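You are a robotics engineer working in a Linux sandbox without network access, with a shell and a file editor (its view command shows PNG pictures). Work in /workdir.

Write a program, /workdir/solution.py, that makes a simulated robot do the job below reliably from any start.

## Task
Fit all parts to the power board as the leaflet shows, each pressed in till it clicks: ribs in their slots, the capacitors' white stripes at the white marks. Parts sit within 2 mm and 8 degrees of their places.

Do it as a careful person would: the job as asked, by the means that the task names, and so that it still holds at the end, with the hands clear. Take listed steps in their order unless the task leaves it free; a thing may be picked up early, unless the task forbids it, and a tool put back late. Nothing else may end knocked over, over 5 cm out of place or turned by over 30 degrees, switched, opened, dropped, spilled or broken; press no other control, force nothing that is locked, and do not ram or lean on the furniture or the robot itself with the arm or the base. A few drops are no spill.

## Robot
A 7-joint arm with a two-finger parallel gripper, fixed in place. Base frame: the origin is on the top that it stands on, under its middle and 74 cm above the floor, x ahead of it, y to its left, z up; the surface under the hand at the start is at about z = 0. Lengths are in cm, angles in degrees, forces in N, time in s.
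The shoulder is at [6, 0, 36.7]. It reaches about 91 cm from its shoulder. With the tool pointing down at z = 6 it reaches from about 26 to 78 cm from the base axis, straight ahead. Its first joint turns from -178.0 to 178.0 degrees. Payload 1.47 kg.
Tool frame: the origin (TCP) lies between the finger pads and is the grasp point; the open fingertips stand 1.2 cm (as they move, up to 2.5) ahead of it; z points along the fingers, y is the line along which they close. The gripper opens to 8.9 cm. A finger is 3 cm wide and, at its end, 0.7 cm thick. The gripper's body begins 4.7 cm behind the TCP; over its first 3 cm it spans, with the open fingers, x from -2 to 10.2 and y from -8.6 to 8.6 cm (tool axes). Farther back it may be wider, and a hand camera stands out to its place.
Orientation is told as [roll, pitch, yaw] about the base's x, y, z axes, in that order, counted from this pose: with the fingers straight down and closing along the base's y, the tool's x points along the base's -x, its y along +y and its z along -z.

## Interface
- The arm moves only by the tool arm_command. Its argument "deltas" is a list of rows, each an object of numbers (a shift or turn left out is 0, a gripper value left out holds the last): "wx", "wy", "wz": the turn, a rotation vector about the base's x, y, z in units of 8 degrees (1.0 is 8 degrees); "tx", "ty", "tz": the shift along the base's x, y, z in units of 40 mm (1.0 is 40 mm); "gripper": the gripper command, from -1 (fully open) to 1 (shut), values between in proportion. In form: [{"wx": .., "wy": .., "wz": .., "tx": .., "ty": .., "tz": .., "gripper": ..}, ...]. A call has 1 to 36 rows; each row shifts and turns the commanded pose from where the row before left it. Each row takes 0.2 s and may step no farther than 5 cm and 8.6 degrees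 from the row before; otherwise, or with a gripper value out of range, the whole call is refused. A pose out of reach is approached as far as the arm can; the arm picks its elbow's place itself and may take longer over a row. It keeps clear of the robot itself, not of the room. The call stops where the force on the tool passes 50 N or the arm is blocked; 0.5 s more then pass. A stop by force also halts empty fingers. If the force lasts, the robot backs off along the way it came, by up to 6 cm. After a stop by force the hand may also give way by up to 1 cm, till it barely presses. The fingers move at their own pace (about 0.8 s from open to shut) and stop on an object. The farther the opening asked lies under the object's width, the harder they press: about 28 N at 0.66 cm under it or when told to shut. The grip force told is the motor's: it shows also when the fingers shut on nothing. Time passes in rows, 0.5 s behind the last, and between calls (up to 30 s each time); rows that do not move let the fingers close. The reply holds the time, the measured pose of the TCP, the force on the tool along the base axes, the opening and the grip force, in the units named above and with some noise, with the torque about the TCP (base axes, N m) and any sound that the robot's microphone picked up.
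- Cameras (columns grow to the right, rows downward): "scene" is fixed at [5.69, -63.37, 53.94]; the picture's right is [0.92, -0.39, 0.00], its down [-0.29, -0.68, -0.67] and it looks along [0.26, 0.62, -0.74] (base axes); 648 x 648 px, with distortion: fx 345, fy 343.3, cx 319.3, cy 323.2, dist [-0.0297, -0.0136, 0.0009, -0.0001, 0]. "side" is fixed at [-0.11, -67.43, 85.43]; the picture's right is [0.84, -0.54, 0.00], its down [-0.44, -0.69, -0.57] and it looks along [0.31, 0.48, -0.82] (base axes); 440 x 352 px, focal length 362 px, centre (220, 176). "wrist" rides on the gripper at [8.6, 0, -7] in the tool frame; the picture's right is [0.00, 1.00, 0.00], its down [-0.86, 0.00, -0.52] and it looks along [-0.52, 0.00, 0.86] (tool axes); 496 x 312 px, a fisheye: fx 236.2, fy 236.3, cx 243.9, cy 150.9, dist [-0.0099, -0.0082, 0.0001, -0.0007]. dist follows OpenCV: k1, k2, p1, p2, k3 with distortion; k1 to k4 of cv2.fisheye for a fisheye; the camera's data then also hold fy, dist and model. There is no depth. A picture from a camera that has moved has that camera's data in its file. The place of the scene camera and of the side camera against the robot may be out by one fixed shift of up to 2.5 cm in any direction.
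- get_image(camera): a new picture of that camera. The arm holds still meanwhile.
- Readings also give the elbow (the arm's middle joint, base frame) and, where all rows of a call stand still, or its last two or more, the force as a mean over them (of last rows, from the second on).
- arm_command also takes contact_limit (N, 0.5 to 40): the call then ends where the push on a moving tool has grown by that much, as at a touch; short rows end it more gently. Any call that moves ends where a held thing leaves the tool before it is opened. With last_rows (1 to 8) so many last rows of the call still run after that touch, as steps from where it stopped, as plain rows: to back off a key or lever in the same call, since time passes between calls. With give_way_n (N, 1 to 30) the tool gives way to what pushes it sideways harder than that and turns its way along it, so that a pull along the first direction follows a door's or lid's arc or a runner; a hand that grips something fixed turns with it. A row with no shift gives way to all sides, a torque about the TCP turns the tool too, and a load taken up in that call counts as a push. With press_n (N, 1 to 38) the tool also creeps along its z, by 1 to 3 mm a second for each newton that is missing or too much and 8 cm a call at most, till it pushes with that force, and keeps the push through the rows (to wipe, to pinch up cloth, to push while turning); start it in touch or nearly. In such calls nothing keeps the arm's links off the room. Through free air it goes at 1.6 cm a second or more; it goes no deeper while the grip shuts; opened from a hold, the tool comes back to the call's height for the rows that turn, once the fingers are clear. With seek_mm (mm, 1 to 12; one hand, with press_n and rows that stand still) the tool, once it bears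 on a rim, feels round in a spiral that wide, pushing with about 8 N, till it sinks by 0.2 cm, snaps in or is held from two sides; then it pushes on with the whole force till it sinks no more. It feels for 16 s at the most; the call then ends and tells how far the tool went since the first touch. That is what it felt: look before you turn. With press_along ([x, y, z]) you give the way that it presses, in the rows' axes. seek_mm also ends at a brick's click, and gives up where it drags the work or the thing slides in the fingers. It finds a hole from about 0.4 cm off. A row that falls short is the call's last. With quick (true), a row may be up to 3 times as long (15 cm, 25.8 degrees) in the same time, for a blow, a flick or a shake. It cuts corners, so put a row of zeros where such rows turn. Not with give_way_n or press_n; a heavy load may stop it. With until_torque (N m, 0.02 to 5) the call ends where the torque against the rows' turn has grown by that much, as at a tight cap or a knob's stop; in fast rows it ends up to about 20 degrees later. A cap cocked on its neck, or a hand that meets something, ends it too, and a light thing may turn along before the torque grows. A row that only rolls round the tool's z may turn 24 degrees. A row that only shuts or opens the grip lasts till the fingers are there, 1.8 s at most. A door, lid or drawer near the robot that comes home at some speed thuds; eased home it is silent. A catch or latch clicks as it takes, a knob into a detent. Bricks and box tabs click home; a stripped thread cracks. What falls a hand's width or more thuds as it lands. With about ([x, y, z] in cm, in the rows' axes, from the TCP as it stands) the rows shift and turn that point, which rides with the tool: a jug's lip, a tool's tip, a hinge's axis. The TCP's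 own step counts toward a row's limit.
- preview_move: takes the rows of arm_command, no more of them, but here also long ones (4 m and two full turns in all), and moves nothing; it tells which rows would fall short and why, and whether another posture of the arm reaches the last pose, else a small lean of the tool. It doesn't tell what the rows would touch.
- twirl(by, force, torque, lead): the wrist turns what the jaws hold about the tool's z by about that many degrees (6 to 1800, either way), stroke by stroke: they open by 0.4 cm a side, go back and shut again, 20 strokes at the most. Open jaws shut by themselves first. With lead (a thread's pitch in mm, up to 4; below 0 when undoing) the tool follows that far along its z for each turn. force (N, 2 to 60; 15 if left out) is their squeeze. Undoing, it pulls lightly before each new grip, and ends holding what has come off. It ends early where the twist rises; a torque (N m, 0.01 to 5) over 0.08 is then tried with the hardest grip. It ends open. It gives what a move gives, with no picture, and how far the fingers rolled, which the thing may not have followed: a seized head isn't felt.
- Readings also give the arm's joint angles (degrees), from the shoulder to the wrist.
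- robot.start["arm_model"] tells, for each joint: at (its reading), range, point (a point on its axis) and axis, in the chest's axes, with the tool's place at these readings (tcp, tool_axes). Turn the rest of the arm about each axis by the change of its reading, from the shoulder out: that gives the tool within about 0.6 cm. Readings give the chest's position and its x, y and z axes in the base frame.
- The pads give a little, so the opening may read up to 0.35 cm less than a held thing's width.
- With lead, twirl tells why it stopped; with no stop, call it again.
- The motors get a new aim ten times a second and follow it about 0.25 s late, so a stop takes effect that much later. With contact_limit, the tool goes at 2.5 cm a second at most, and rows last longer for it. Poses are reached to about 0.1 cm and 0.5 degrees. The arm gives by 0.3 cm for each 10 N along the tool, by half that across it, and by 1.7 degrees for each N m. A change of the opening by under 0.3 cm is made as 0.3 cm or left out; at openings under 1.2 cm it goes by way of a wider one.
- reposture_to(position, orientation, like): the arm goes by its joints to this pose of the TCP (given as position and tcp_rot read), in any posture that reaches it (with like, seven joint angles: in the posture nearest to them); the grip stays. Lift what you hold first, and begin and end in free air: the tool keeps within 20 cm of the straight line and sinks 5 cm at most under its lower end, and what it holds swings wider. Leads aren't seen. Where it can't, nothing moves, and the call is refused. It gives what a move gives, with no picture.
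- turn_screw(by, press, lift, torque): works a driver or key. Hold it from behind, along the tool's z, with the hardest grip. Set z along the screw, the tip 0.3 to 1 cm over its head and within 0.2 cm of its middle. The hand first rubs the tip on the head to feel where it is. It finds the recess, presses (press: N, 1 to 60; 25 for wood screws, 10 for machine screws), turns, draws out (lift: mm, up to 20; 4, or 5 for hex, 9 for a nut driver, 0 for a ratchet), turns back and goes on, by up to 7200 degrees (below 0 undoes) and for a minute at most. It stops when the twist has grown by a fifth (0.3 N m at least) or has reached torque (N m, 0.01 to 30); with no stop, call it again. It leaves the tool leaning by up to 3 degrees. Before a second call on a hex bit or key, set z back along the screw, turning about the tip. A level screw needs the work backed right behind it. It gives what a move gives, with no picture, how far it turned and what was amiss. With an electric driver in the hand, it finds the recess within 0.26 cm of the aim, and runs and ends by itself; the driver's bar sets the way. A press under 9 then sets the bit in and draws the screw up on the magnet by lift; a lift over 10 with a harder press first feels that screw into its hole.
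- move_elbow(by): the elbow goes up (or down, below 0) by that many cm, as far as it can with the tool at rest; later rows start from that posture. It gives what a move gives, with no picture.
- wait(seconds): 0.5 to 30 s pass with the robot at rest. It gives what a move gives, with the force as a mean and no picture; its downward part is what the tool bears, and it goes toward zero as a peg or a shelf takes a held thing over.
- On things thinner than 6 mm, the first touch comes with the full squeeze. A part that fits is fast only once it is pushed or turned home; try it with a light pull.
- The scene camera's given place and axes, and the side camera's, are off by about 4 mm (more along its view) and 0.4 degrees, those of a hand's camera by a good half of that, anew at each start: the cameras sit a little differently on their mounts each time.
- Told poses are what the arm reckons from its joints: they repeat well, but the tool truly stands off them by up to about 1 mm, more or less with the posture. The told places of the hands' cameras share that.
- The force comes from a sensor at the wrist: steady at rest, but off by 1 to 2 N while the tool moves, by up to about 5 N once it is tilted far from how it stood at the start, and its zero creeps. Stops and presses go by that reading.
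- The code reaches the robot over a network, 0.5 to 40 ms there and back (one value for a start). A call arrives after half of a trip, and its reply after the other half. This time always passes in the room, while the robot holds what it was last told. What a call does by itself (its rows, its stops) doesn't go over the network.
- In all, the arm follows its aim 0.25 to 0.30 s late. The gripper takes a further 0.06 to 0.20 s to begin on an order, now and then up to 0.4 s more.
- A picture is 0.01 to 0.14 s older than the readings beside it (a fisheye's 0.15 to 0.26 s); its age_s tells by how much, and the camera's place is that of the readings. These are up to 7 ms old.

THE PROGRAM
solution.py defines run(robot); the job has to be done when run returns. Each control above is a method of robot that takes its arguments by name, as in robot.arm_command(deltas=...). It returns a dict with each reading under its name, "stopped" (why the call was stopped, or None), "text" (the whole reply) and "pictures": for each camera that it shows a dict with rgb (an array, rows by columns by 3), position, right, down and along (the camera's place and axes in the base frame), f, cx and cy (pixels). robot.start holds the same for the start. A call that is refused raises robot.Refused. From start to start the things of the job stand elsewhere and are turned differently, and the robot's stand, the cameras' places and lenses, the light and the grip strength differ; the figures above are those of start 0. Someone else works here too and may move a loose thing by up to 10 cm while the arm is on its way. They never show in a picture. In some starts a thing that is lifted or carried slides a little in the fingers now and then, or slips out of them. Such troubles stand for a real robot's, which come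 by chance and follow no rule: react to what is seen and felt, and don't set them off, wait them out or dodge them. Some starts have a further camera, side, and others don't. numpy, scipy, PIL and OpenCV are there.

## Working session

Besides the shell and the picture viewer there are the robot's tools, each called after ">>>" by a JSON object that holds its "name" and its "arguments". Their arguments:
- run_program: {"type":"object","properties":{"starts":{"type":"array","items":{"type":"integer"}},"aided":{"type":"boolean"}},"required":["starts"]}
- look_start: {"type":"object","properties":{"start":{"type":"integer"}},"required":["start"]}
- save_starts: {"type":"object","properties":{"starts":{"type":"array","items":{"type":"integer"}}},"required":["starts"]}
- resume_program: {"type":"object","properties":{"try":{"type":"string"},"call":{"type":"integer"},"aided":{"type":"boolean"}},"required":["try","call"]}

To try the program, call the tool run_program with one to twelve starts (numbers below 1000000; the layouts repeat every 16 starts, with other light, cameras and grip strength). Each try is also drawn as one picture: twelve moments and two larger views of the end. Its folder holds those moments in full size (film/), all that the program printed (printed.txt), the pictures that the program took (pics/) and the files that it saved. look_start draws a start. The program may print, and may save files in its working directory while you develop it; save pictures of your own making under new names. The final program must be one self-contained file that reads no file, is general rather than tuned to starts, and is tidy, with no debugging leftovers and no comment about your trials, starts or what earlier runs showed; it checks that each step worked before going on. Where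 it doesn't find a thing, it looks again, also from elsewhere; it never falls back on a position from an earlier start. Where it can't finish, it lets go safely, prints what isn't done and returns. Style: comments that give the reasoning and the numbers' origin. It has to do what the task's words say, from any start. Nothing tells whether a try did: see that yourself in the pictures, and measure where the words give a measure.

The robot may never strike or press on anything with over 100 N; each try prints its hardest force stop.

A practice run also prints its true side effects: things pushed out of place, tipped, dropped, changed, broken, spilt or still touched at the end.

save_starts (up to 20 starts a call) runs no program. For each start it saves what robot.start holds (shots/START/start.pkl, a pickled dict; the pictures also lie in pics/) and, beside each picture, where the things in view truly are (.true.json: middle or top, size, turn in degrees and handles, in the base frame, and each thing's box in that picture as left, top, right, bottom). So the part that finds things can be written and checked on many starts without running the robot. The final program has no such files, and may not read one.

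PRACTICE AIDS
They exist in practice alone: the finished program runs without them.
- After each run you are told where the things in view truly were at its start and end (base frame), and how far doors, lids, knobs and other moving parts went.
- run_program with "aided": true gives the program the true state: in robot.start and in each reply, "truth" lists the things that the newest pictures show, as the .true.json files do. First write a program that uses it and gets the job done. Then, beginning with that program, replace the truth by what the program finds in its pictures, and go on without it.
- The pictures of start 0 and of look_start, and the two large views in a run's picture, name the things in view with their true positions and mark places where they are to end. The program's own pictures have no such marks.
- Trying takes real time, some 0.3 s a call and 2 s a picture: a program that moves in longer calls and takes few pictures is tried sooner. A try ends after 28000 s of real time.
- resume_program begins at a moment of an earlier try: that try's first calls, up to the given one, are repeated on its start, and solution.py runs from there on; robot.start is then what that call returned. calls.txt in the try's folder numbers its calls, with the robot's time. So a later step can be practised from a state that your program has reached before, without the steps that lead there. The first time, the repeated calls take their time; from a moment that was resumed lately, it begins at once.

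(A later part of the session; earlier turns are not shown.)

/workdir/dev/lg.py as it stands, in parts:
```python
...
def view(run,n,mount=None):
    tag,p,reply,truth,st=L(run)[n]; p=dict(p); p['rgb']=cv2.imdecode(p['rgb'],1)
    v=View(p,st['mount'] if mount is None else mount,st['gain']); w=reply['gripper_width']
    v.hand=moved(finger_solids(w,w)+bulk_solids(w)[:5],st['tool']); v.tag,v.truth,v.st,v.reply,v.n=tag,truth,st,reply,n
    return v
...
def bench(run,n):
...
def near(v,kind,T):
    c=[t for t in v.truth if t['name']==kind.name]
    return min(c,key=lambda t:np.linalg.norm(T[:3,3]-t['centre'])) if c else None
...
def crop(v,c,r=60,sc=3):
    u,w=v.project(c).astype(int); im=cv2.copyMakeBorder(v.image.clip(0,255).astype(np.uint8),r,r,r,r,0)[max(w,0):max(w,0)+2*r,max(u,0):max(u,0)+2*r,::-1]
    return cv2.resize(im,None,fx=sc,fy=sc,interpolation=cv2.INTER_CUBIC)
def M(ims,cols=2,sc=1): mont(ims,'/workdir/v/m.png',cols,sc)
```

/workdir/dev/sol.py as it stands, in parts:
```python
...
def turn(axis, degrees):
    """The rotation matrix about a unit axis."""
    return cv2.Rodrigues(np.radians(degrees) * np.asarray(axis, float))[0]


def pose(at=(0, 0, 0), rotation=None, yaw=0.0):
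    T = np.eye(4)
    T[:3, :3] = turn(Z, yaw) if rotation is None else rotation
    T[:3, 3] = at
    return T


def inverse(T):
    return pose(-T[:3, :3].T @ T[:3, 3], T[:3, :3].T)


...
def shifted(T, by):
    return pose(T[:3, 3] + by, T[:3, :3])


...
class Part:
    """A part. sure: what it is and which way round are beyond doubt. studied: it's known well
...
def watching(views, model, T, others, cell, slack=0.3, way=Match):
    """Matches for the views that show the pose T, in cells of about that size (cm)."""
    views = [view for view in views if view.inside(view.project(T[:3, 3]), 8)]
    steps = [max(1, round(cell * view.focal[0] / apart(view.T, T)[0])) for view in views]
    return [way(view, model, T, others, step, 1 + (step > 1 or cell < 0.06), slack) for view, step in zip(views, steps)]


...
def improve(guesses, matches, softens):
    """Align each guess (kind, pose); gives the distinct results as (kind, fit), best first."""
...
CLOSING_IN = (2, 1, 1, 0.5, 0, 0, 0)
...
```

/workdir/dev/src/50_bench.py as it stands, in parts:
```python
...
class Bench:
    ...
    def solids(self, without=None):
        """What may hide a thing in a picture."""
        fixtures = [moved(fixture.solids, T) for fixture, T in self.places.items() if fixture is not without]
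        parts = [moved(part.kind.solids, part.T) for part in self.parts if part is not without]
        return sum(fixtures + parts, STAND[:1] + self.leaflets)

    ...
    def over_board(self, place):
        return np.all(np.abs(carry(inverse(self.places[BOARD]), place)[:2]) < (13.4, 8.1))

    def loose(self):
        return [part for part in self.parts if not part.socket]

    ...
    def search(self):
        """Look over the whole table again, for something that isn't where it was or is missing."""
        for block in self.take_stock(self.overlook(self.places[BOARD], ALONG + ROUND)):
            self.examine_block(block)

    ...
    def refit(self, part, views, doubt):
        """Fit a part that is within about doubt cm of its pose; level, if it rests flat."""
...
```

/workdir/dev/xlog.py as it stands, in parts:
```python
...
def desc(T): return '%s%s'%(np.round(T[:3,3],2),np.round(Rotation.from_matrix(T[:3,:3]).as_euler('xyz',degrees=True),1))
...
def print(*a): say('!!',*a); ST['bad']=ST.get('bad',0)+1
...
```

View /workdir/v/m.png

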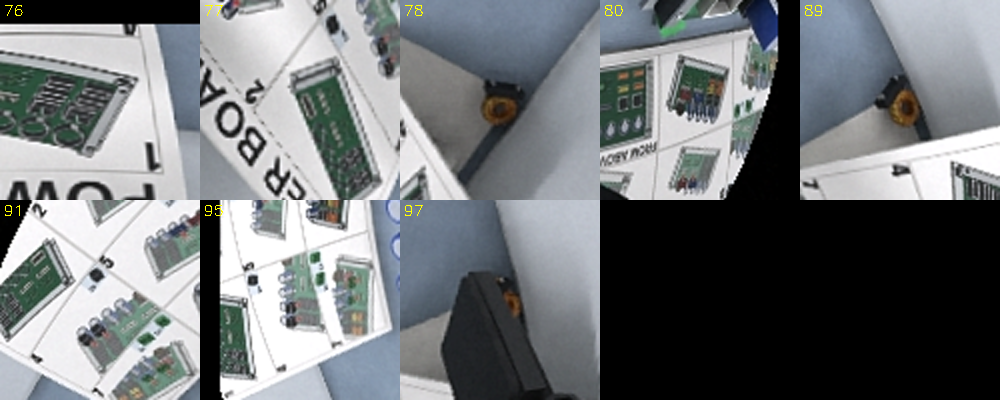

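```bash
cd /workdir; grep -n "STOP" runs/025_start60/log.txt | cut -c1-200; n=$(grep -n "STOP" runs/025_start60/log.txt | head -1 | cut -d: -f1); sed -n "$((n-8)),$((n+22))p" runs/025_start60/log.txt | cut -c1-230; grep -h "STOP" runs/0{16,17,23,25}_start*/log.txt | grep -v "held thing\|falls short" | cut -c1-200 | head -30
```

```text
132: 759    STOP stopped in row 1: the force on the tool passed its limit at 95 N (the readings are from after the stop); the c fill/take/grasp/set_opening/follow/follow
137: 790    STOP stopped in row 1: the force on the tool passed its limit at 58 N (the readings are from after the stop); the c fill/take/grasp/set_opening/follow/follow
 726   press f [-1. -3. 10.] off [ 0.03 -0.03  0.66] 
 733     heard: snap
 734   bear  10@0.79 18@0.74 27@0.74 20@0.14 1@0.14 side N 4 drift 0.11 rot 0.5
 734   let go at [30.18 33.76  4.28] f [1. 4. 1.]
 737 SOCKET 6 relay real 1067
 746 EXAMINE [24. 31.  2.] #77-79 relay ERR[-0.03  0.08  0.03] tilt 95/94 yaw -0 []
 746 TAKE relay at [24. 31.  2.] cost 11.4 w 2.8 mg 0.40 lean 13->0 table[46. 18.] lying
 755   hover #80 moved [-0.05  0.01 -0.  ] ERR[-0.08  0.09  0.03] tilt 95/94 yaw -0
 759    STOP stopped in row 1: the force on the tool passed its limit at 95 N (the readings are from after the stop); the c fill/take/grasp/set_opening/follow/follow
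 760 !! relay: the grip is 0.00 wide, not 2.80
 775 EXAMINE [24. 31.  2.] #81-83 relay ERR[-0.08  0.01  0.04] tilt 93/93 yaw -1 []
 775 TAKE relay at [24. 31.  2.] cost 11.5 w 2.8 mg 0.40 lean 15->0 table[46. 18.] lying
 786   hover #84 moved [-0.03  0.05 -0.  ] ERR[-0.11  0.06  0.04] tilt 93/93 yaw -1
 790    STOP stopped in row 1: the force on the tool passed its limit at 58 N (the readings are from after the stop); the c fill/take/grasp/set_opening/follow/follow
 791 !! relay: the grip is 0.00 wide, not 2.80
 804 EXAMINE [24. 31.  2.] #85-87 relay ERR[-0.08  0.07  0.05] tilt 92/92 yaw -0 []
 804 TAKE relay at [24. 31.  2.] cost 12.7 w 3.8 mg 0.40 lean 2->15 table[46. 18.] lying
 814   hover #88 moved [-0.01 -0.03  0.  ] ERR[-0.09  0.04  0.05] tilt 92/92 yaw -0
 818   took w 3.80 grip 28
 826   hold #89 sh 0.10 e 0.91 tip 1 gain 0.94 d [ 0.01  0.   -0.  ] ERR[-0.06 -0.04  0.02] tilt 90/90 yaw -0 
 830   touch f [ 0. -0.  1.] off [0.03 0.02 0.08] 
 830   let go at [46.53 17.52  1.27] f [-0.  1.  1.]
 842 EXAMINE [46. 18.  1.] #90-92 relay ERR[-0.06  0.11 -0.01] tilt 90/90 yaw 0 []
 842 TAKE relay at [47. 18.  1.] cost 7.6 w 2.8 mg 0.60 lean 45->45 table[46. 18.] up
 854   hover #93 moved [-0.02 -0.1   0.  ] ERR[-0.08  0.01 -0.01] tilt 90/90 yaw 0
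 858   took w 2.79 grip 28
 867   hold #94 sh 0.08 e 0.96 tip 0 gain 0.99 d [0.   0.01 0.  ] ERR[-0.02  0.04  0.08] tilt 0/0 yaw 0 
 871   touch f [-0. -0.  1.] off [ 0.05 -0.04  0.02] 
 871   let go at [46.55 17.46  1.92] f [-0.  1.  2.]
 874 TAKE relay at [46. 18.  2.] cost 2.1 w 2.8 mg 0.60 lean 0->0 board FINAL
 878   hover #95 moved [-0.04  0.03  0.  ] ERR[-0.15  0.08  0.  ] tilt 0/0 yaw 0
 132    STOP stopped in row 8: the force on the tool changed by as much as was asked; the commanded pose now lies on the ro fill/insert/enter/approach/glide/follow/follow
 193    STOP stopped in row 9: the force on the tool changed by as much as was asked; the commanded pose now lies on the ro fill/set_down/enter/approach/glide/follow/follow
 240    STOP stopped in row 8: the force on the tool changed by as much as was asked; the commanded pose now lies on the ro fill/insert/enter/approach/glide/follow/follow
 304    STOP stopped in row 9: the force on the tool changed by as much as was asked; the commanded pose now lies on the ro fill/set_down/enter/approach/glide/follow/follow
 350    STOP stopped in row 8: the force on the tool changed by as much as was asked; the commanded pose now lies on the ro fill/insert/enter/approach/glide/follow/follow
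 403    STOP stopped in row 8: the force on the tool changed by as much as was asked; the commanded pose now lies on the ro fill/set_down/enter/approach/glide/follow/follow
 446    STOP stopped in row 14: the force on the tool changed by as much as was asked; the commanded pose now lies on the r fill/set_down/enter/approach/glide/follow/follow
 487    STOP stopped in row 8: the force on the tool changed by as much as was asked; the commanded pose now lies on the ro fill/insert/enter/approach/glide/follow/follow
 540    STOP stopped in row 3: the force on the tool changed by as much as was asked; the commanded pose now lies on the ro run/run/fill/take/glide/follow/follow
 541    STOP stopped in row 3: the force on the tool changed by as much as was asked; the commanded pose now lies on the ro run/fill/recover/empty_hand/glide/follow/follow
 549    STOP stopped in row 8: the force on the tool changed by as much as was asked; the commanded pose now lies on the ro empty_hand/set_down/enter/approach/glide/follow/follow
 611    STOP stopped in row 8: the force on the tool changed by as much as was asked; the commanded pose now lies on the ro fill/insert/enter/approach/glide/follow/follow
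 689    STOP stopped in row 6: the force on the tool changed by as much as was asked; the commanded pose now lies on the ro fill/set_down/enter/approach/glide/follow/follow
 712    STOP stopped in row 9: the force on the tool changed by as much as was asked; the commanded pose now lies on the ro fill/insert/enter/approach/glide/follow/follow
 787    STOP stopped in row 6: the force on the tool changed by as much as was asked; the commanded pose now lies on the ro fill/set_down/enter/approach/glide/follow/follow
 828    STOP stopped in row 6: the force on the tool changed by as much as was asked; the commanded pose now lies on the ro fill/set_down/enter/approach/glide/follow/follow
 851    STOP stopped in row 8: the force on the tool changed by as much as was asked; the commanded pose now lies on the ro fill/insert/enter/approach/glide/follow/follow
 872    STOP stopped in row 6: the force on the tool changed by as much as was asked; the commanded pose now lies on the ro fill/take/grasp/glide/follow/follow
 930    STOP stopped in row 6: the force on the tool changed by as much as was asked; the commanded pose now lies on the ro choose/<genexpr>/shove/shove/glide/follow/follow
 978    STOP stopped in row 6: the force on the tool changed by as much as was asked; the commanded pose now lies on the ro fill/set_down/enter/approach/glide/follow/follow
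1014    STOP stopped in row 7: the force on the tool changed by as much as was asked; the commanded pose now lies on the ro fill/set_down/enter/approach/glide/follow/follow
1038    STOP stopped in row 8: the force on the tool changed by as much as was asked; the commanded pose now lies on the ro fill/insert/enter/approach/glide/follow/follow
1070    STOP stopped in row 6: the force on the tool changed by as much as was asked; the commanded pose now lies on the ro fill/insert/enter/approach/glide/follow/follow
1094    STOP stopped in row 6: the force on the tool changed by as much as was asked; the commanded pose now lies on the ro fill/insert/enter/approach/glide/follow/follow
1121    STOP stopped in row 10: the force on the tool changed by as much as was asked; the commanded pose now lies on the r fill/insert/enter/approach/glide/follow/follow
1158    STOP stopped in row 14: the force on the tool changed by as much as was asked; the commanded pose now lies on the r fill/insert/enter/approach/glide/follow/follow
1209    STOP stopped in row 14: the force on the tool changed by as much as was asked; the commanded pose now lies on the r fill/insert/enter/approach/glide/follow/follow
1242    STOP stopped in row 10: the force on the tool changed by as much as was asked; the commanded pose now lies on the r fill/insert/enter/approach/glide/follow/follow
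1340    STOP stopped in row 6: the force on the tool changed by as much as was asked; the commanded pose now lies on the ro fill/set_down/enter/approach/glide/follow/follow
1377    STOP stopped in row 6: the force on the tool changed by as much as was asked; the commanded pose now lies on the ro fill/set_down/enter/approach/glide/follow/follow
```

```bash
cd /workdir; n=$(grep -n "SOCKET 6" runs/025_start53/log.txt | head -1 | cut -d: -f1); sed -n "$((n)),$((n+62))p" runs/025_start53/log.txt | cut -c1-200
```

```text
 736 SOCKET 6 relay real 1105
 750 EXAMINE [33. 10.  1.] #77-79 relay ERR[-0.15  0.06  0.03] tilt 90/90 yaw -0 []
 750 TAKE relay at [32. 11.  1.] cost 8.4 w 2.8 mg 0.60 lean 45->45 table[25. 32.] up
 769   hover #80 moved [ 0.13 -0.03 -0.  ] ERR[-0.02  0.03  0.03] tilt 90/90 yaw -0
 774   took w 2.81 grip 28
 783   hold #81 sh 0.11 e 0.93 tip 1 gain 1.00 d [ 0.03  0.05 -0.  ] ERR[ 0.12 -0.09 -0.07] tilt 0/0 yaw 1 
 786   touch f [-0. -0.  0.] off [ 0.09  0.03 -0.01] 
 786   let go at [25.09 31.53  1.89] f [ 0.  0. -0.]
 790 TAKE relay at [25. 32.  2.] cost 2.6 w 2.8 mg 0.60 lean 0->0 board FINAL
 794   hover #82 moved [-0.17  0.09  0.  ] ERR[-0.17 -0.01  0.  ] tilt 0/0 yaw 1
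 798   took w 2.81 grip 28
 806   hold #83 sh 0.14 e 0.92 tip 1 gain 0.99 d [0.04 0.05 0.  ] ERR[-0.06  0.1   0.1 ] tilt 0/0 yaw 0 
 806   socket d [0.01 0.08] e 0.64
 810   touch f [-0.  0.  0.] off [0.02 0.05 1.29] 
 812   press f [-2. -1. 12.] off [0.02 0.03 1.27] 
 829   seek 3 f [ 1. -2.  8.] off [ 0.01 -0.4   1.13] 
 833   hold #84 sh 0.64 e 0.54 tip 5 gain 1.01 d [0. 0. 0.] ERR[ 1.15 -1.1  -0.04] tilt 1/37 yaw 1 
 833   socket d [-0.01  0.06] e 0.61
 839   touch f [ 1. -1.  1.] off [0.06 0.01 1.48] 
 840   press f [ 0. -2. 11.] off [ 0.34 -0.1   1.09] 
 857   seek 5 f [-1. -1.  8.] off [ 0.18 -0.32  0.94] 
 862   hold #85 sh 0.74 e 0.01 tip 6 gain 0.75 d [0. 0. 0.] ERR[ 1.19 -1.13 -0.18] tilt 1/36 yaw 1 
 862   socket d [0.01 0.05] e 0.59
 867   touch f [ 1. -1.  1.] off [ 0.11 -0.08  1.2 ] 
 869   press f [-1. -2. 11.] off [ 0.29 -0.18  0.92] 
 877   seek 7 f [-1. -1.  9.] off [ 0.57 -0.03  0.85]  it sank and bears again, or
 889   bear  8@0.97 15@0.95 23@0.93 27@0.88 36@0.84 37@0.84 38@0.80 1@0.81 side N 4 drift 0.20 rot 0.9
 889   let go at [49.57  8.01  4.95] f [ 1. -0.  0.]
 908   bear TIP -0@1.41 -0@1.04 8@0.94 17@0.94 26@0.93 34@0.93 39@0.92 41@0.92 45@0.92 7@0.96 side N 9 drift 0.36 rot 0.6
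 910   press_home relay False
 910 !! relay: it doesn't go home
 925 EXAMINE [49.  8.  4.] #86-88  []
 940 EXAMINE [ 11. -16.   2.] #89-91  [('bla', 0.64), ('cop', 0.35)]
 984 EXAMINE [  8. -17.   2.] #92-95  [('bla', 0.72), ('bla', 0.71)]
1021 EXAMINE [50. -3.  2.] #96-98  []
1066 !! No view from there: it found no way there; nothing moved
1072 EXAMINE [  3. -22.   2.] #99-102  [('bla', 0.48), ('bla', 0.4)]
1112 SURVEY #112 mount [-0.08  0.24  0.42][ 0.1 -0.   0.4] ['[45.94  4.93  0.  ][   0.2   -0.2 -135.1]', '[ 25.84 -12.14  -0.  ][   0.     0.  -125.8]', '[58.49 30.01 -0.  ][   0.     0.  -132.6]'] le
1134 EXAMINE [46.  5.  4.] #112-114  []
1134 !! No close look: can't get a view
1144 !! No view from there: no free way
1152 EXAMINE [ 43. -24.   2.] #115-117  [('bla', 0.58)]
1177 EXAMINE [51. -6.  1.] #118-120  []
1211 EXAMINE [ 11. -16.   2.] #121-124  [('bla', 0.55), ('cop', 0.36)]
1254 SURVEY #134 mount [-0.08  0.24  0.42][ 0.1 -0.   0.4] ['[45.94  4.93  0.  ][   0.2   -0.2 -135.1]', '[ 25.84 -12.14  -0.  ][   0.     0.  -125.8]', '[58.49 30.01 -0.  ][   0.     0.  -132.6]'] le
1275 EXAMINE [46.  5.  4.] #134-136  []
1285 EXAMINE [52. -1.  2.] #137-139  []
1285 !! No close look: can't get a view
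1296 EXAMINE [61.  6.  5.] #140-142  []
1308 EXAMINE [57.  0.  2.] #143-145  []
1308 !! relay: it's nowhere to be seen
1320 !! No view from there: no free way
1320 !! No view from there: no free way
1320 !! No view from there: no free way
1349 EXAMINE [ 43. -24.   1.] #146-149  [('bla', 0.53), ('bla', 0.48)]
1391 EXAMINE [ 45. -29.   2.] #150-153  [('bla', 0.62), ('bla', 0.59), ('bla', 0.58)]
1428 EXAMINE [ 47. -24.   3.] #154-156  []
1460 EXAMINE [ 40. -24.   1.] #157-160  [('bla', 0.51)]
1494 SURVEY #170 mount [-0.08  0.24  0.42][ 0.1 -0.   0.4] ['[45.94  4.93  0.  ][   0.2   -0.2 -135.1]', '[ 25.84 -12.14  -0.  ][   0.     0.  -125.8]', '[58.49 30.01 -0.  ][   0.     0.  -132.6]'] le
1515 EXAMINE [46.  5.  4.] #170-172  []
1515 !! No close look: can't get a view
1524 EXAMINE [45. -8.  2.] #173-175  []
1541 EXAMINE [ 46. -12.   2.] #176-178  []
```

```bash
cd /workdir/dev; grep -n "RELAY = \|RELAY=" -A8 src/10_models.py | head -30; sed -n '/^class Kind/,/^CAPACITOR/p' src/10_models.py | head -50; cat > t113.py <<'E'
import re,glob,numpy as np,sys
np.set_printoptions(suppress=True,precision=2)
name=sys.argv[1]
def vec(s): return np.array([float(x) for x in s.split()])
for f in sorted(glob.glob('/workdir/runs/02[35]_start*/log.txt')):
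    Ls=open(f).read().splitlines(); yaw=None; cur=None
    for l in Ls:
        m=re.search(r"SURVEY.*?\['\[(.*?)\]\[(.*?)\]",l)
        if m: yaw=np.radians(vec(m[2])[2]); R=np.array([[np.cos(yaw),np.sin(yaw),0],[-np.sin(yaw),np.cos(yaw),0],[0,0,1]])
        if 'SOCKET' in l: so=l.split()[2]
        if 'TAKE' in l or 'let go' in l:
            if cur: print(cur)
            cur='%s s%s %s'%(f[14:25].replace('start',''),so,re.search(r' w \S+',l)[0]) if name in l and 'FINAL' in l else None
        if cur:
            m=re.search(r'hold #.*ERR\[(.*?)\] tilt (\S+) yaw (\S+)',l)
            if m: cur+=' E%s y%s'%((R@vec(m[1]))[:2],m[3])
            m=re.search(r'(touch|press|seek \d) f \[(.*?)\] off \[(.*?)\]',l)
            if m: o=R@vec(m[3]); cur+=' %s %s'%(m[1][0],o if m[1][0]!='t' else '%.2f'%o[2])
E
python3 t113.py relay | cut -c1-170
```

```text
164:RELAY = Kind("relay", (1.4, 1.2, 1.9), "black", relay_solids(), (1.4, 1.2, 1.65), rib=0.0)
165-CONTROL, DRIVER = (Kind(name, (2.6, 0.35, 2.3), hue, card_solids(colour), (2.2, 0.35, 0.9), rib=-1.2)
166-                   for name, hue, colour in (("control card", "blue", BLUE), ("driver card", "red", RED)))
167-FUSE_20, FUSE_40 = (Kind(name, (1.45, 0.4, 1.7), hue, fuse_solids(colour), (1.45, 0.4, 1.86), twofold=True)
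168-                    for name, hue, colour in (("yellow fuse", "yellow", YELLOW), ("orange fuse", "copper", ORANGE)))
169-SHORT, LONG = (Kind(name, (0.5 * ways + 0.12, 0.65, 1.5), "green", terminal_solids(ways),
170-                    (0.5 * ways + 0.12, 0.65, 1.08), rib=0.0)
171-               for name, ways in (("short terminal block", 2), ("long terminal block", 3)))
172-CARDS, TERMINALS = (CONTROL, DRIVER), (SHORT, LONG)
class Kind(Model):
    """A kind of part. Its origin is its middle (ribs aside), z is up and a rib is at +y.

    half: half its size. hue: the colour that gives it away, that of its first solid, whose
    middle is core. foot: half the size of what goes into a socket, and how deep it goes.
    rib: the rib's x. twofold: it fits either way round.
    """

    def __init__(self, name, half, hue, solids, foot, rib=None, twofold=False):
        super().__init__(solids)
        self.name, self.half, self.hue, self.core = name, np.array(half, float), hue, solids[0].T[:3, 3]
        self.points = skin(solids, 0.8)
        self.foot, self.depth, self.rib, self.twofold = foot[:2], foot[2], rib, twofold
        # On so small a thing, faces of one colour that look the same way are equally bright.
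        sorts = [(solid.colour, solid.bore is None) for solid in solids]
        self.faces = self.faces[[sorts.index(sort) for sort in sorts]]
        self.colours = np.vstack([self.colours, [self.colours[0]] * BANDS])


def capacitor_solids():
    """The sleeve, the lid, the stripe with its tab over the rim and three dashes, and two pins."""
    return [tube(0, 0, (-2.1, 2.42), 1.46, BLUE), tube(0, 0, (-2.1, 2.49), 1.38, BLUE),
            tube(0, 0, (2.4, 2.5), 1.15, METAL),
            box(0.53, (-1.48, -1.3), (-1.95, 2.47), WHITE), box(0.47, (-1.45, -0.85), (2.4, 2.52), WHITE),
            *[box(0.08, (-1.49, -1.4), (z - 0.28, z + 0.28), BLACK) for z in (-0.95, 0.23, 1.41)],
            *[box(0.09, (y - 0.08, y + 0.08), (-2.5, -2.1), METAL) for y in (-0.5, 0.5)]]


def choke_solids():
    ring = [tube(0, 0, (-0.42, 0.42), 1.72, COPPER, bore=0.84), tube(0, 0, (-0.7, 0.7), 1.6, COPPER, bore=0.8)]
    pins = [box((x - 0.08, x + 0.08), (y - 0.08, y + 0.08), (-2.4, -1.97), METAL)
            for x in (-1.33, 1.33) for y in (-0.41, 0.41)]
    return [*moved(ring, pose((0, 0, 0.6), turn(X, 90))), box(1.88, 1.0, (-1.97, -1.11), BLACK), *pins]


def relay_solids():
    """The case, the rib, four blades, and the lettering on top as three pale strips."""
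    blades = [box((x - 0.31, x + 0.31), (y - 0.05, y + 0.05), (-1.9, -0.98), METAL)
              for x in (-0.81, 0.81) for y in (-0.6, 0.6)]
    words = [box(x, y, (1.8, 1.87), (135, 135, 137))
             for x, y in ((0.7, (0.05, 0.38)), ((-1, -0.14), (-0.45, -0.12)), ((0.14, 1), (-0.45, -0.12)))]
    return [box(1.39, 1.19, (-0.98, 1.86), BLACK), box(0.18, (1.1, 1.42), (-0.96, 1.79), WHITE), *blades, *words]


def card_solids(colour):
    """The card, its plug, the chip on its front and the rib on the plug's back."""
    return [box(2.57, 0.1, (-1.07, 2.3), colour), box(2.2, 0.35, (-2.3, -1.07), BLACK),
            box(0.95, (-0.4, 0), (-0.47, 0.73), BLACK), box((-1.35, -1.05), (0.35, 0.55), (-2.3, -1.15), GREY)]


023_32 s5  w 2.8 E[-0.   -0.19] y0 t 1.25 p [0.04 0.07 0.67]
023_32 s6  w 2.8 E[ 0.04 -0.14] y0 t 1.25 p [-0.05  0.04  0.5 ]
023_35 s5  w 2.8 E[ 0.05 -0.13] y1 E[ 0.  -0.1] y0 t 1.25 p [ 0.07 -0.01  0.5 ]
023_38 s5  w 2.8
023_38 s5  w 2.8 E[-0.01 -0.2 ] y-0 t 1.39 p [-0.16  0.17  1.36] s [ 0.09 -0.17  0.95]
023_38 s6  w 2.8 E[ 0.02 -0.17] y0 t 1.23 p [-0.14  0.08  1.21] s [ 0.08 -0.23  0.89]
023_42 s5  w 2.8 E[ 0.04 -0.09] y1 t 0.79 p [-0.18  0.09  0.8 ] s [-0.05 -0.39  0.49]
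023_42 s6  w 2.8 E[ 0.02 -0.04] y-0 t 1.25 p [-0.06  0.11  0.58]
023_45 s5  w 2.8 E[-0.01 -0.05] y-0 t 0.86 p [-0.16  0.1   0.86] s [ 0.41 -0.6   0.87] E[-0.01 -0.  ] y1 t 0.84 p [-0.11  0.06  0.85] s [ 0.06 -0.4   0.47]
023_45 s6  w 2.8 E[ 0.05 -0.08] y0 t 1.28 p [0.08 0.11 0.67]
023_47 s5  w 2.8 E[0.06 0.01] y-0 t 1.32 p [0.07 0.08 0.61]
023_47 s6  w 2.8 E[-0.06 -0.03] y-0 t 1.31 p [0.05 0.13 0.7 ]
025_48 s5  w 2.8 E[-0.07 -0.02] y-0 t 1.22 p [-0.04  0.07  0.57]
025_48 s6  w 2.8 E[-0.05 -0.12] y-0 t 1.31 p [-0.05  0.11  0.62]
025_49 s5  w 2.8 E[0.04 0.08] y0 t 1.33 p [-0.11  0.07  0.56]
025_49 s6  w 2.8 E[-0.02  0.12] y0 t 1.31 p [-0.1   0.09  0.45]
025_51 s5  w 2.8 E[-0.11 -0.15] y0 t 0.77 p [-0.13  0.03  0.76] s [-0.05 -0.45  0.57]
025_51 s6  w 2.8 E[-0.01  0.06] y-0 t 1.25 p [-0.09  0.09  0.59]
025_53 s5  w 2.8 E[-0.04  0.03] y1 t 1.50 p [-0.    0.14  0.78] s [0.03 0.11 0.67]
025_53 s6  w 2.8 E[-0.03 -0.11] y0 t 1.29 p [-0.04 -0.01  1.27] s [0.28 0.29 1.13] E[-0.04  1.59] y1 t 1.48 p [-0.17  0.31  1.09] s [0.1  0.35 0.94] E[-0.05  1.64] y1 t 1
025_54 s5  w 2.8 E[-0.01 -0.06] y0 t 1.27 p [-0.14  0.13  0.59]
025_54 s6  w 2.8 E[ 0.03 -0.11] y0 t 1.25 p [-0.1   0.1   0.59]
025_57 s5  w 2.8 E[ 0.03 -0.15] y0 t 0.78 p [-0.12  0.06  0.75] s [-0.   -0.46  0.43]
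025_57 s6  w 2.8 E[ 0.02 -0.09] y0 t 1.54 p [-0.08  0.12  0.86] s [-0.05  0.11  0.7 ]
025_58 s5  w 2.8 E[0.01 0.01] y0 t 0.85 p [-0.06  0.02  0.81] s [ 0.06 -0.42  0.54]
025_58 s6  w 2.8 E[ 0.09 -0.09] y-0 t 1.29 p [0.05 0.06 0.59]
025_59 s5  w 2.8 E[-0.01 -0.03] y-1 t 0.82 p [-0.18  0.18  0.82] s [ 0.13 -0.32  0.38]
025_59 s6  w 2.8 E[-0.07 -0.05] y-0 t 1.27 p [0.03 0.14 0.63]
025_60 s5  w 2.8 E[ 0.01 -0.1 ] y-0 t 0.98 p [ 0.03 -0.03  0.66]
025_60 s6  w 2.8 E[-0.05 -0.17] y0 t 1.08 p [ 0.07 -0.06  0.59]
025_61 s5  w 2.8
025_61 s5  w 2.8 E[-0.04 -0.01] y0 t 1.07 p [-0.01  0.21  0.83] s [0.03 0.24 0.62]
025_61 s6  w 2.8 E[ 0.01 -0.06] y0 t 1.27 p [0.05 0.07 0.67]
025_62 s5  w 2.8 E[-0.04 -0.05] y0 t 1.27 p [0.03 0.14 0.6 ]
025_62 s6  w 2.8 E[0.01 0.05] y-0 t 0.81 p [-0.01  0.14  0.58] s [0.   0.15 0.53]
025_63 s5  w 2.8 E[-0.13  0.1 ] y-0 t 1.24 p [0.17 0.11 0.64]
025_63 s6  w 2.8 E[-0.11  0.04] y-0 t 1.28 p [0.12 0.1  0.59]
```

```bash
cd /workdir/dev; for k in fuse choke card terminal capac; do echo == $k; python3 t113.py $k > /tmp/o.txt; wc -l < /tmp/o.txt; grep " s \[" /tmp/o.txt | cut -c1-150; python3 - <<'E'
import re,numpy as np
E=[];P=[];T=[]
for l in open('/tmp/o.txt'):
    m=re.search(r'E\[([^\]]*?)\] y\S+ t (\S+) p \[(.*?)\]',l)
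    if m: E.append([float(x) for x in m[1].split()]); T.append(float(m[2])); P.append([float(x) for x in m[3].split()])
print('E',np.mean(E,0).round(2),np.std(E,0).round(2),'P',np.mean(P,0).round(2),'touch',np.percentile(T,(5,25,50,75,95)).round(2))
E
done
```

```text
== fuse
76
023_32 s10  w 0.8 E[ 0.11 -0.03] y-0 t 0.61 p [ 0.03 -0.01  0.57] s [ 0.1  -0.1  -0.01]
023_35 s10  w 0.8 E[-0.01 -0.13] y1 t 0.68 p [-0.09  0.06  0.65] s [ 0.21 -0.12  0.43]
023_35 s11  w 0.8 E[ 0.   -0.12] y1 t 0.72 p [ 0.15 -0.08  0.52] s [ 0.14 -0.06  0.26]
023_38 s9  w 2.9 E[ 0.03 -0.24] y0 t 1.04 p [-0.09  0.07  1.02] s [ 0.04 -0.29  0.67]
023_38 s11  w 0.8 E[ 0.27 -0.04] y0 t 1.99 p [0.15 0.01 0.99] s [ 0.36 -0.1   0.43]
023_42 s10  w 2.9 E[-0.02  0.12] y-1 t 1.47 p [-0.11  0.08  0.74] s [-0.06  0.14  0.68]
023_47 s11  w 0.8 E[-0.01 -0.03] y-0 t 0.74 p [ 0.1  -0.01  0.46] s [ 0.08 -0.04  0.19]
025_48 s10  w 2.9 E[-0.03 -0.21] y-0 t 0.66 p [0.03 0.01 0.65] s [-0.08 -0.25 -0.04]
025_49 s12  w 0.8 E[0.   0.08] y0 t 0.72 p [-0.1   0.1   0.44] s [-0.13  0.13  0.38]
025_57 s10  w 0.8 E[-0.06 -0.15] y0 t 0.77 p [-0.02 -0.02  0.51] s [-0.03 -0.09  0.2 ]
025_57 s12  w 0.8 E[-0.03 -0.13] y0 t 0.71 p [-0.09 -0.01  0.45] s [-0.08 -0.05  0.11]
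025_61 s11  w 0.8 E[ 0.02 -0.01] y-0 t 0.57 p [0.12 0.12 0.43] s [0.14 0.09 0.36]
025_62 s10  w 0.8 E[0.11 0.14] y1 t 0.58 p [0.16 0.12 0.4 ] s [0.2  0.14 0.29]
025_62 s11  w 0.8 E[0.15 0.1 ] y0 t 1.45 p [-0.01  0.1   1.42] s [0.3  0.1  0.92]
025_63 s12  w 0.8 E[-0.07  0.15] y-1 t 1.78 p [0.01 0.   0.97] s [ 0.1  -0.03  0.62]
E [-0.01  0.01] [0.09 0.09] P [-0.01  0.02  0.47] touch [0.52 0.74 1.31 1.39 1.48]
== choke
20
023_35 s4  w 1.4 E[-0.12 -0.11] y1 t 0.59 p [-0.09  0.01  0.57] s [-0.05  0.01  0.58]
E [0.   0.01] [0.07 0.07] P [-0.09  0.02  0.13] touch [0.05 0.08 0.16 0.46 0.71]
== card
36
023_42 s7  w 0.2 E[0.01 0.03] y1 t 0.88 p [-0.01  0.05  0.87] s [-0.12 -0.04 -0.01]
025_51 s8  w 0.2 E[-0.16  0.11] y-0 t 0.88 p [-0.03 -0.01  0.87] s [-0.26 -0.01 -0.01]
025_53 s7  w 0.2 E[-0.18 -0.04] y-0 t 0.63 p [-0.02  0.01  0.63] s [-0.41  0.07 -0.07]
025_58 s8  w 0.2 E[-0.1  -0.04] y0 t 0.84 p [ 0.01 -0.02  0.83] s [-0.14 -0.06 -0.06]
025_62 s8  w 0.2 E[-0.2   0.08] y0 t 0.84 p [-0.04  0.05  0.82] s [-0.19  0.11  0.01]
025_63 s8  w 0.2 E[-0.21  0.15] y-0 t 0.93 p [0.02 0.01 0.92] s [-0.22 -0.01  0.01]
E [-0.08 -0.  ] [0.11 0.08] P [-0.07  0.03  0.13] touch [0.52 0.64 0.76 0.84 0.89]
== terminal
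38
025_49 s13  w 2.2 E[0.   0.04] y0 t 1.04 p [ 0.05 -0.04  1.04] s [-0.13 -0.08 -0.06]
025_61 s13  w 2.2 E[ 0.02 -0.05] y0 t 0.93 p [ 0.03 -0.    0.92] s [0.08 0.08 0.04]
025_63 s13  w 2.2 E[-0.14  0.07] y0 t 1.07 p [-0.09  0.07  1.06] s [ 0.17 -0.01 -0.01]
E [-0.02 -0.01] [0.04 0.06] P [-0.01  0.03  0.18] touch [0.12 0.15 0.41 0.87 1.05]
== capac
75
E [0. 0.] [0.06 0.07] P [-0.01  0.    0.54] touch [0.92 0.95 1.   1.05 1.14]
```

```bash
cd /workdir/dev; sed -n '/^class Socket/,$p' src/10_models.py
```

```text
class Socket:
    """A socket of the board or a nest of a kitting block; floor is its pose in their frame.

    Its walls are 0.2 thick and leave 0.08 of play each side.
    """

    def __init__(self, kind, floor, colour, fitted=True):
        self.kind, self.floor = kind, floor
        self.seat = floor @ pose((0, 0, kind.half[2]))      # the pose of a part that is home
        (a, b), z = np.add(kind.foot, 0.08), (0, kind.depth)
        if kind is CAPACITOR:
            solids = [tube(0, 0, z, a + 0.27, colour, bore=a - 0.02)]
            hull, shade = tube(0, 0, z, a + 0.27, colour), tube(0, 0, (0, 0.02), a, colour)
            marks = [box(0.48, (-1.87, -1.61), (0, z[1] + 0.02), WHITE), box(0.5, (-2.46, -1.94), 0.01, WHITE)]
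        else:
            backs = [a] if kind.rib is None else [(-a, kind.rib - 0.21), (kind.rib + 0.21, a)]
            solids = [box((s * a, s * (a + 0.2)), b + 0.2, z, colour) for s in (-1, 1)]
            solids += [box(a, (-b - 0.2, -b), z, colour)] + [box(x, (b, b + 0.2), z, colour) for x in backs]
            hull, shade = box(a + 0.2, b + 0.2, z, colour), box(a, b, 0.02, colour)
            marks = [box(a, b, 0.02, BLACK)]
            marks += [box((x - 0.25, x + 0.25), 0.1, 0.05, METAL) for x in (-0.46 * a, 0.46 * a)]
        self.solids = moved(solids + (marks if fitted else [shade]), floor)
        self.hull = hull.placed(floor)


class Fixture(Model):
    """The board or a kitting block. Its origin is on the table, under its middle."""

    def __init__(self, name, frame, sockets):
        super().__init__(frame + [solid for socket in sockets for solid in socket.solids])
        self.name, self.frame, self.sockets = name, frame, sockets
        self.hull = frame + [socket.hull for socket in sockets]


def on_board(kind, x, y, colour):
    return Socket(kind, pose((x, y, 2.4)), colour)


def on_block(kind, x, y, yaw=0):
    return Socket(kind, pose((x, y, 0.9), yaw=yaw), NEST, fitted=False)


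# The board as the leaflet draws it, capacitors at the back, its sockets in the leaflet's order.
BOARD = Fixture("board", [box(13.4, 8.1, (0, 0.6), METAL), box(12, 7.3, (2.2, 2.4), RESIST),
                          box((-12.95, -11.5), 8.1, (2.2, 2.64), METAL), box((11.5, 12.95), 8.1, (2.2, 2.64), METAL)],
                [*[on_board(CAPACITOR, x, 4.8, BLACK) for x in (-9.2, -5.0, -0.8, 3.4)],
                 on_board(CHOKE, 8.6, 4.8, WHITE),
                 on_board(RELAY, -8.8, -0.2, BLACK), on_board(RELAY, -4.4, -0.2, BLACK),
                 on_board(CONTROL, 1.4, -0.2, WHITE), on_board(DRIVER, 8.0, -0.2, WHITE),
                 on_board(FUSE_20, -4.4, -3.2, BLACK), on_board(FUSE_40, -9.2, -3.2, BLACK),
                 on_board(FUSE_40, -9.2, -5.9, BLACK), on_board(FUSE_40, -4.4, -5.9, BLACK),
                 on_board(SHORT, 2.2, -4.4, GREEN), on_board(LONG, 8.0, -4.4, GREEN)])
PLATE = box(6.6, 9.2, (0, 0.9), GREY)
RING_BLOCK = Fixture("block with the ring nests", [PLATE],
                     [*[on_block(CAPACITOR, x, y) for x, y in ((-4.2, 6.2), (0, 6.2), (4.2, 6.2), (-4.2, 0))],
                      on_block(CHOKE, 2.15, 0), on_block(RELAY, -2.95, -5.95), on_block(RELAY, 2.95, -5.95, 90)])
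CARD_BLOCK = Fixture("block with the cards", [PLATE],
                     [on_block(DRIVER, -3.2, 6.2), on_block(CONTROL, 3.2, 6.2), on_block(FUSE_20, 3.2, 1.9),
                      *[on_block(FUSE_40, x, y) for x, y in ((-3.2, 1.9), (-3.2, -2.2), (3.2, -2.2))],
                      on_block(LONG, -3.2, -6.4), on_block(SHORT, 3.2, -6.4)])
```

```bash
cd /workdir/dev; cat > t114.py <<'E'
import re,glob
for f in sorted(glob.glob('/workdir/runs/0[12]*_start*/log.txt')):
    seq=[]
    for l in open(f):
        if 'TAKE' in l or 'END' in l:
            if len(seq)>1 and (max(s[0] for s in seq)-seq[0][0]>.08 or any(abs(s[1])>8 for s in seq)): print(f[14:25],nm,seq)
            seq=[]; nm=l[10:22]
        m=re.search(r'hold #(\d+) sh (\S+).*tilt (\d+)/(\d+)',l)
        if m: seq.append((float(m[2]),int(m[3])-int(m[4]),'S' if 'SLID' in l else ''))
E
python3 t114.py | cut -c1-200
```

```text
015_start2/ driver card  [(0.36, 0, ''), (0.45, 0, '')]
015_start3/ capacitor at [(0.32, -1, 'S'), (0.26, -1, 'S'), (0.25, -1, 'S'), (0.32, -2, 'S'), (0.31, 0, 'S'), (0.33, -9, 'S'), (0.35, -9, 'S')]
017_start17 control card [(0.37, 0, 'S'), (0.63, 0, 'S')]
017_start29 capacitor at [(0.33, -1, ''), (0.53, 0, '')]
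017_start29 control card [(0.4, 0, 'S'), (0.53, 0, 'S')]
025_start53 relay at [25 [(0.14, 0, ''), (0.64, -36, ''), (0.74, -35, '')]
```

```bash
cd /workdir/dev; cat > t115.py <<'E'
from lg import *
run='025_start53'; b=bench(run,86); views=[view(run,n) for n in (86,87,88)]
part=[p for p in b.loose() if b.over_board(p.T[:3,3])][0]; b.parts.remove(part); kind=part.kind
print(desc(part.T),near(views[0],kind,part.T))
f=b.refit(part,views,.5); print('refit',desc(f.T),f.share,f.area,f.edges)
t0=time.time()
foot=pose((0,0,-kind.half[2]))
starts=[shifted(part.T@foot@pose(rotation=turn(ax,a))@inverse(foot),.6*Z) for ax,a in ((X,0),(X,20),(X,-20),(Y,20),(Y,-20))]
for T in starts:
    f=b.refit(Part(kind,T,False),views,.5); print(desc(f.T),'sh %.2f area %.1f e %.2f left %.2f'%(f.share,f.area,f.edges,f.left))
print(time.time()-t0)
ms=watching(views,kind,part.T,b.solids(),.08,1.5)
for k,f in improve([(kind,T) for T in starts],ms,CLOSING_IN): print(desc(f.T),'sh %.2f area %.1f e %.2f left %.2f'%(f.share,f.area,f.edges,f.left))
print(time.time()-t0)
M([crop(v,part.T[:3,3],50,3) for v in views],3)
E
python3 t115.py
```

```text
[48.92  8.19  4.29] rot [   0.2   -0.2 -135.1] {'name': 'relay', 'centre': [49.2, 8.0, 4.4], 'size': [2.8, 2.6, 3.8], 'yaw': -135.0, 'tilt': 25, 'foot_top_z': [2.2, 6.7]}
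refit [48.82  7.82  4.16] rot [   8.    -7.5 -130.7] 0.715334327540923 31.617948050548545 0.2007702383399557
[48.84  8.32  4.81] rot [  -0.6    1.9 -133. ] sh 0.86 area 34.1 e 0.30 left 7.99
[48.51  8.5   4.51] rot [  17.7    1.1 -137.6] sh 0.81 area 33.8 e 0.27 left 8.29
[49.22  7.84  4.43] rot [ -16.8   -2.2 -133. ] sh 0.45 area 32.3 e 0.64 left 5.79
[48.18  7.68  4.69] rot [  -2.6   16.7 -134.6] sh 0.91 area 34.4 e 0.24 left 9.40
[49.52  8.99  5.  ] rot [  -3.7  -22.9 -132.4] sh 1.05 area 33.4 e 0.36 left 8.58
0.46004199981689453
[49.1   8.01  4.5 ] rot [ -23.4   -1.4 -134.2] sh 0.42 area 34.0 e 0.77 left 5.84
[48.88  8.04  4.47] rot [   4.3  -22.7 -139. ] sh 0.99 area 32.5 e 0.26 left 10.32
[48.29  7.76  4.51] rot [   4.3   15.3 -130.2] sh 1.16 area 35.2 e 0.30 left 11.38
0.8693547248840332
```

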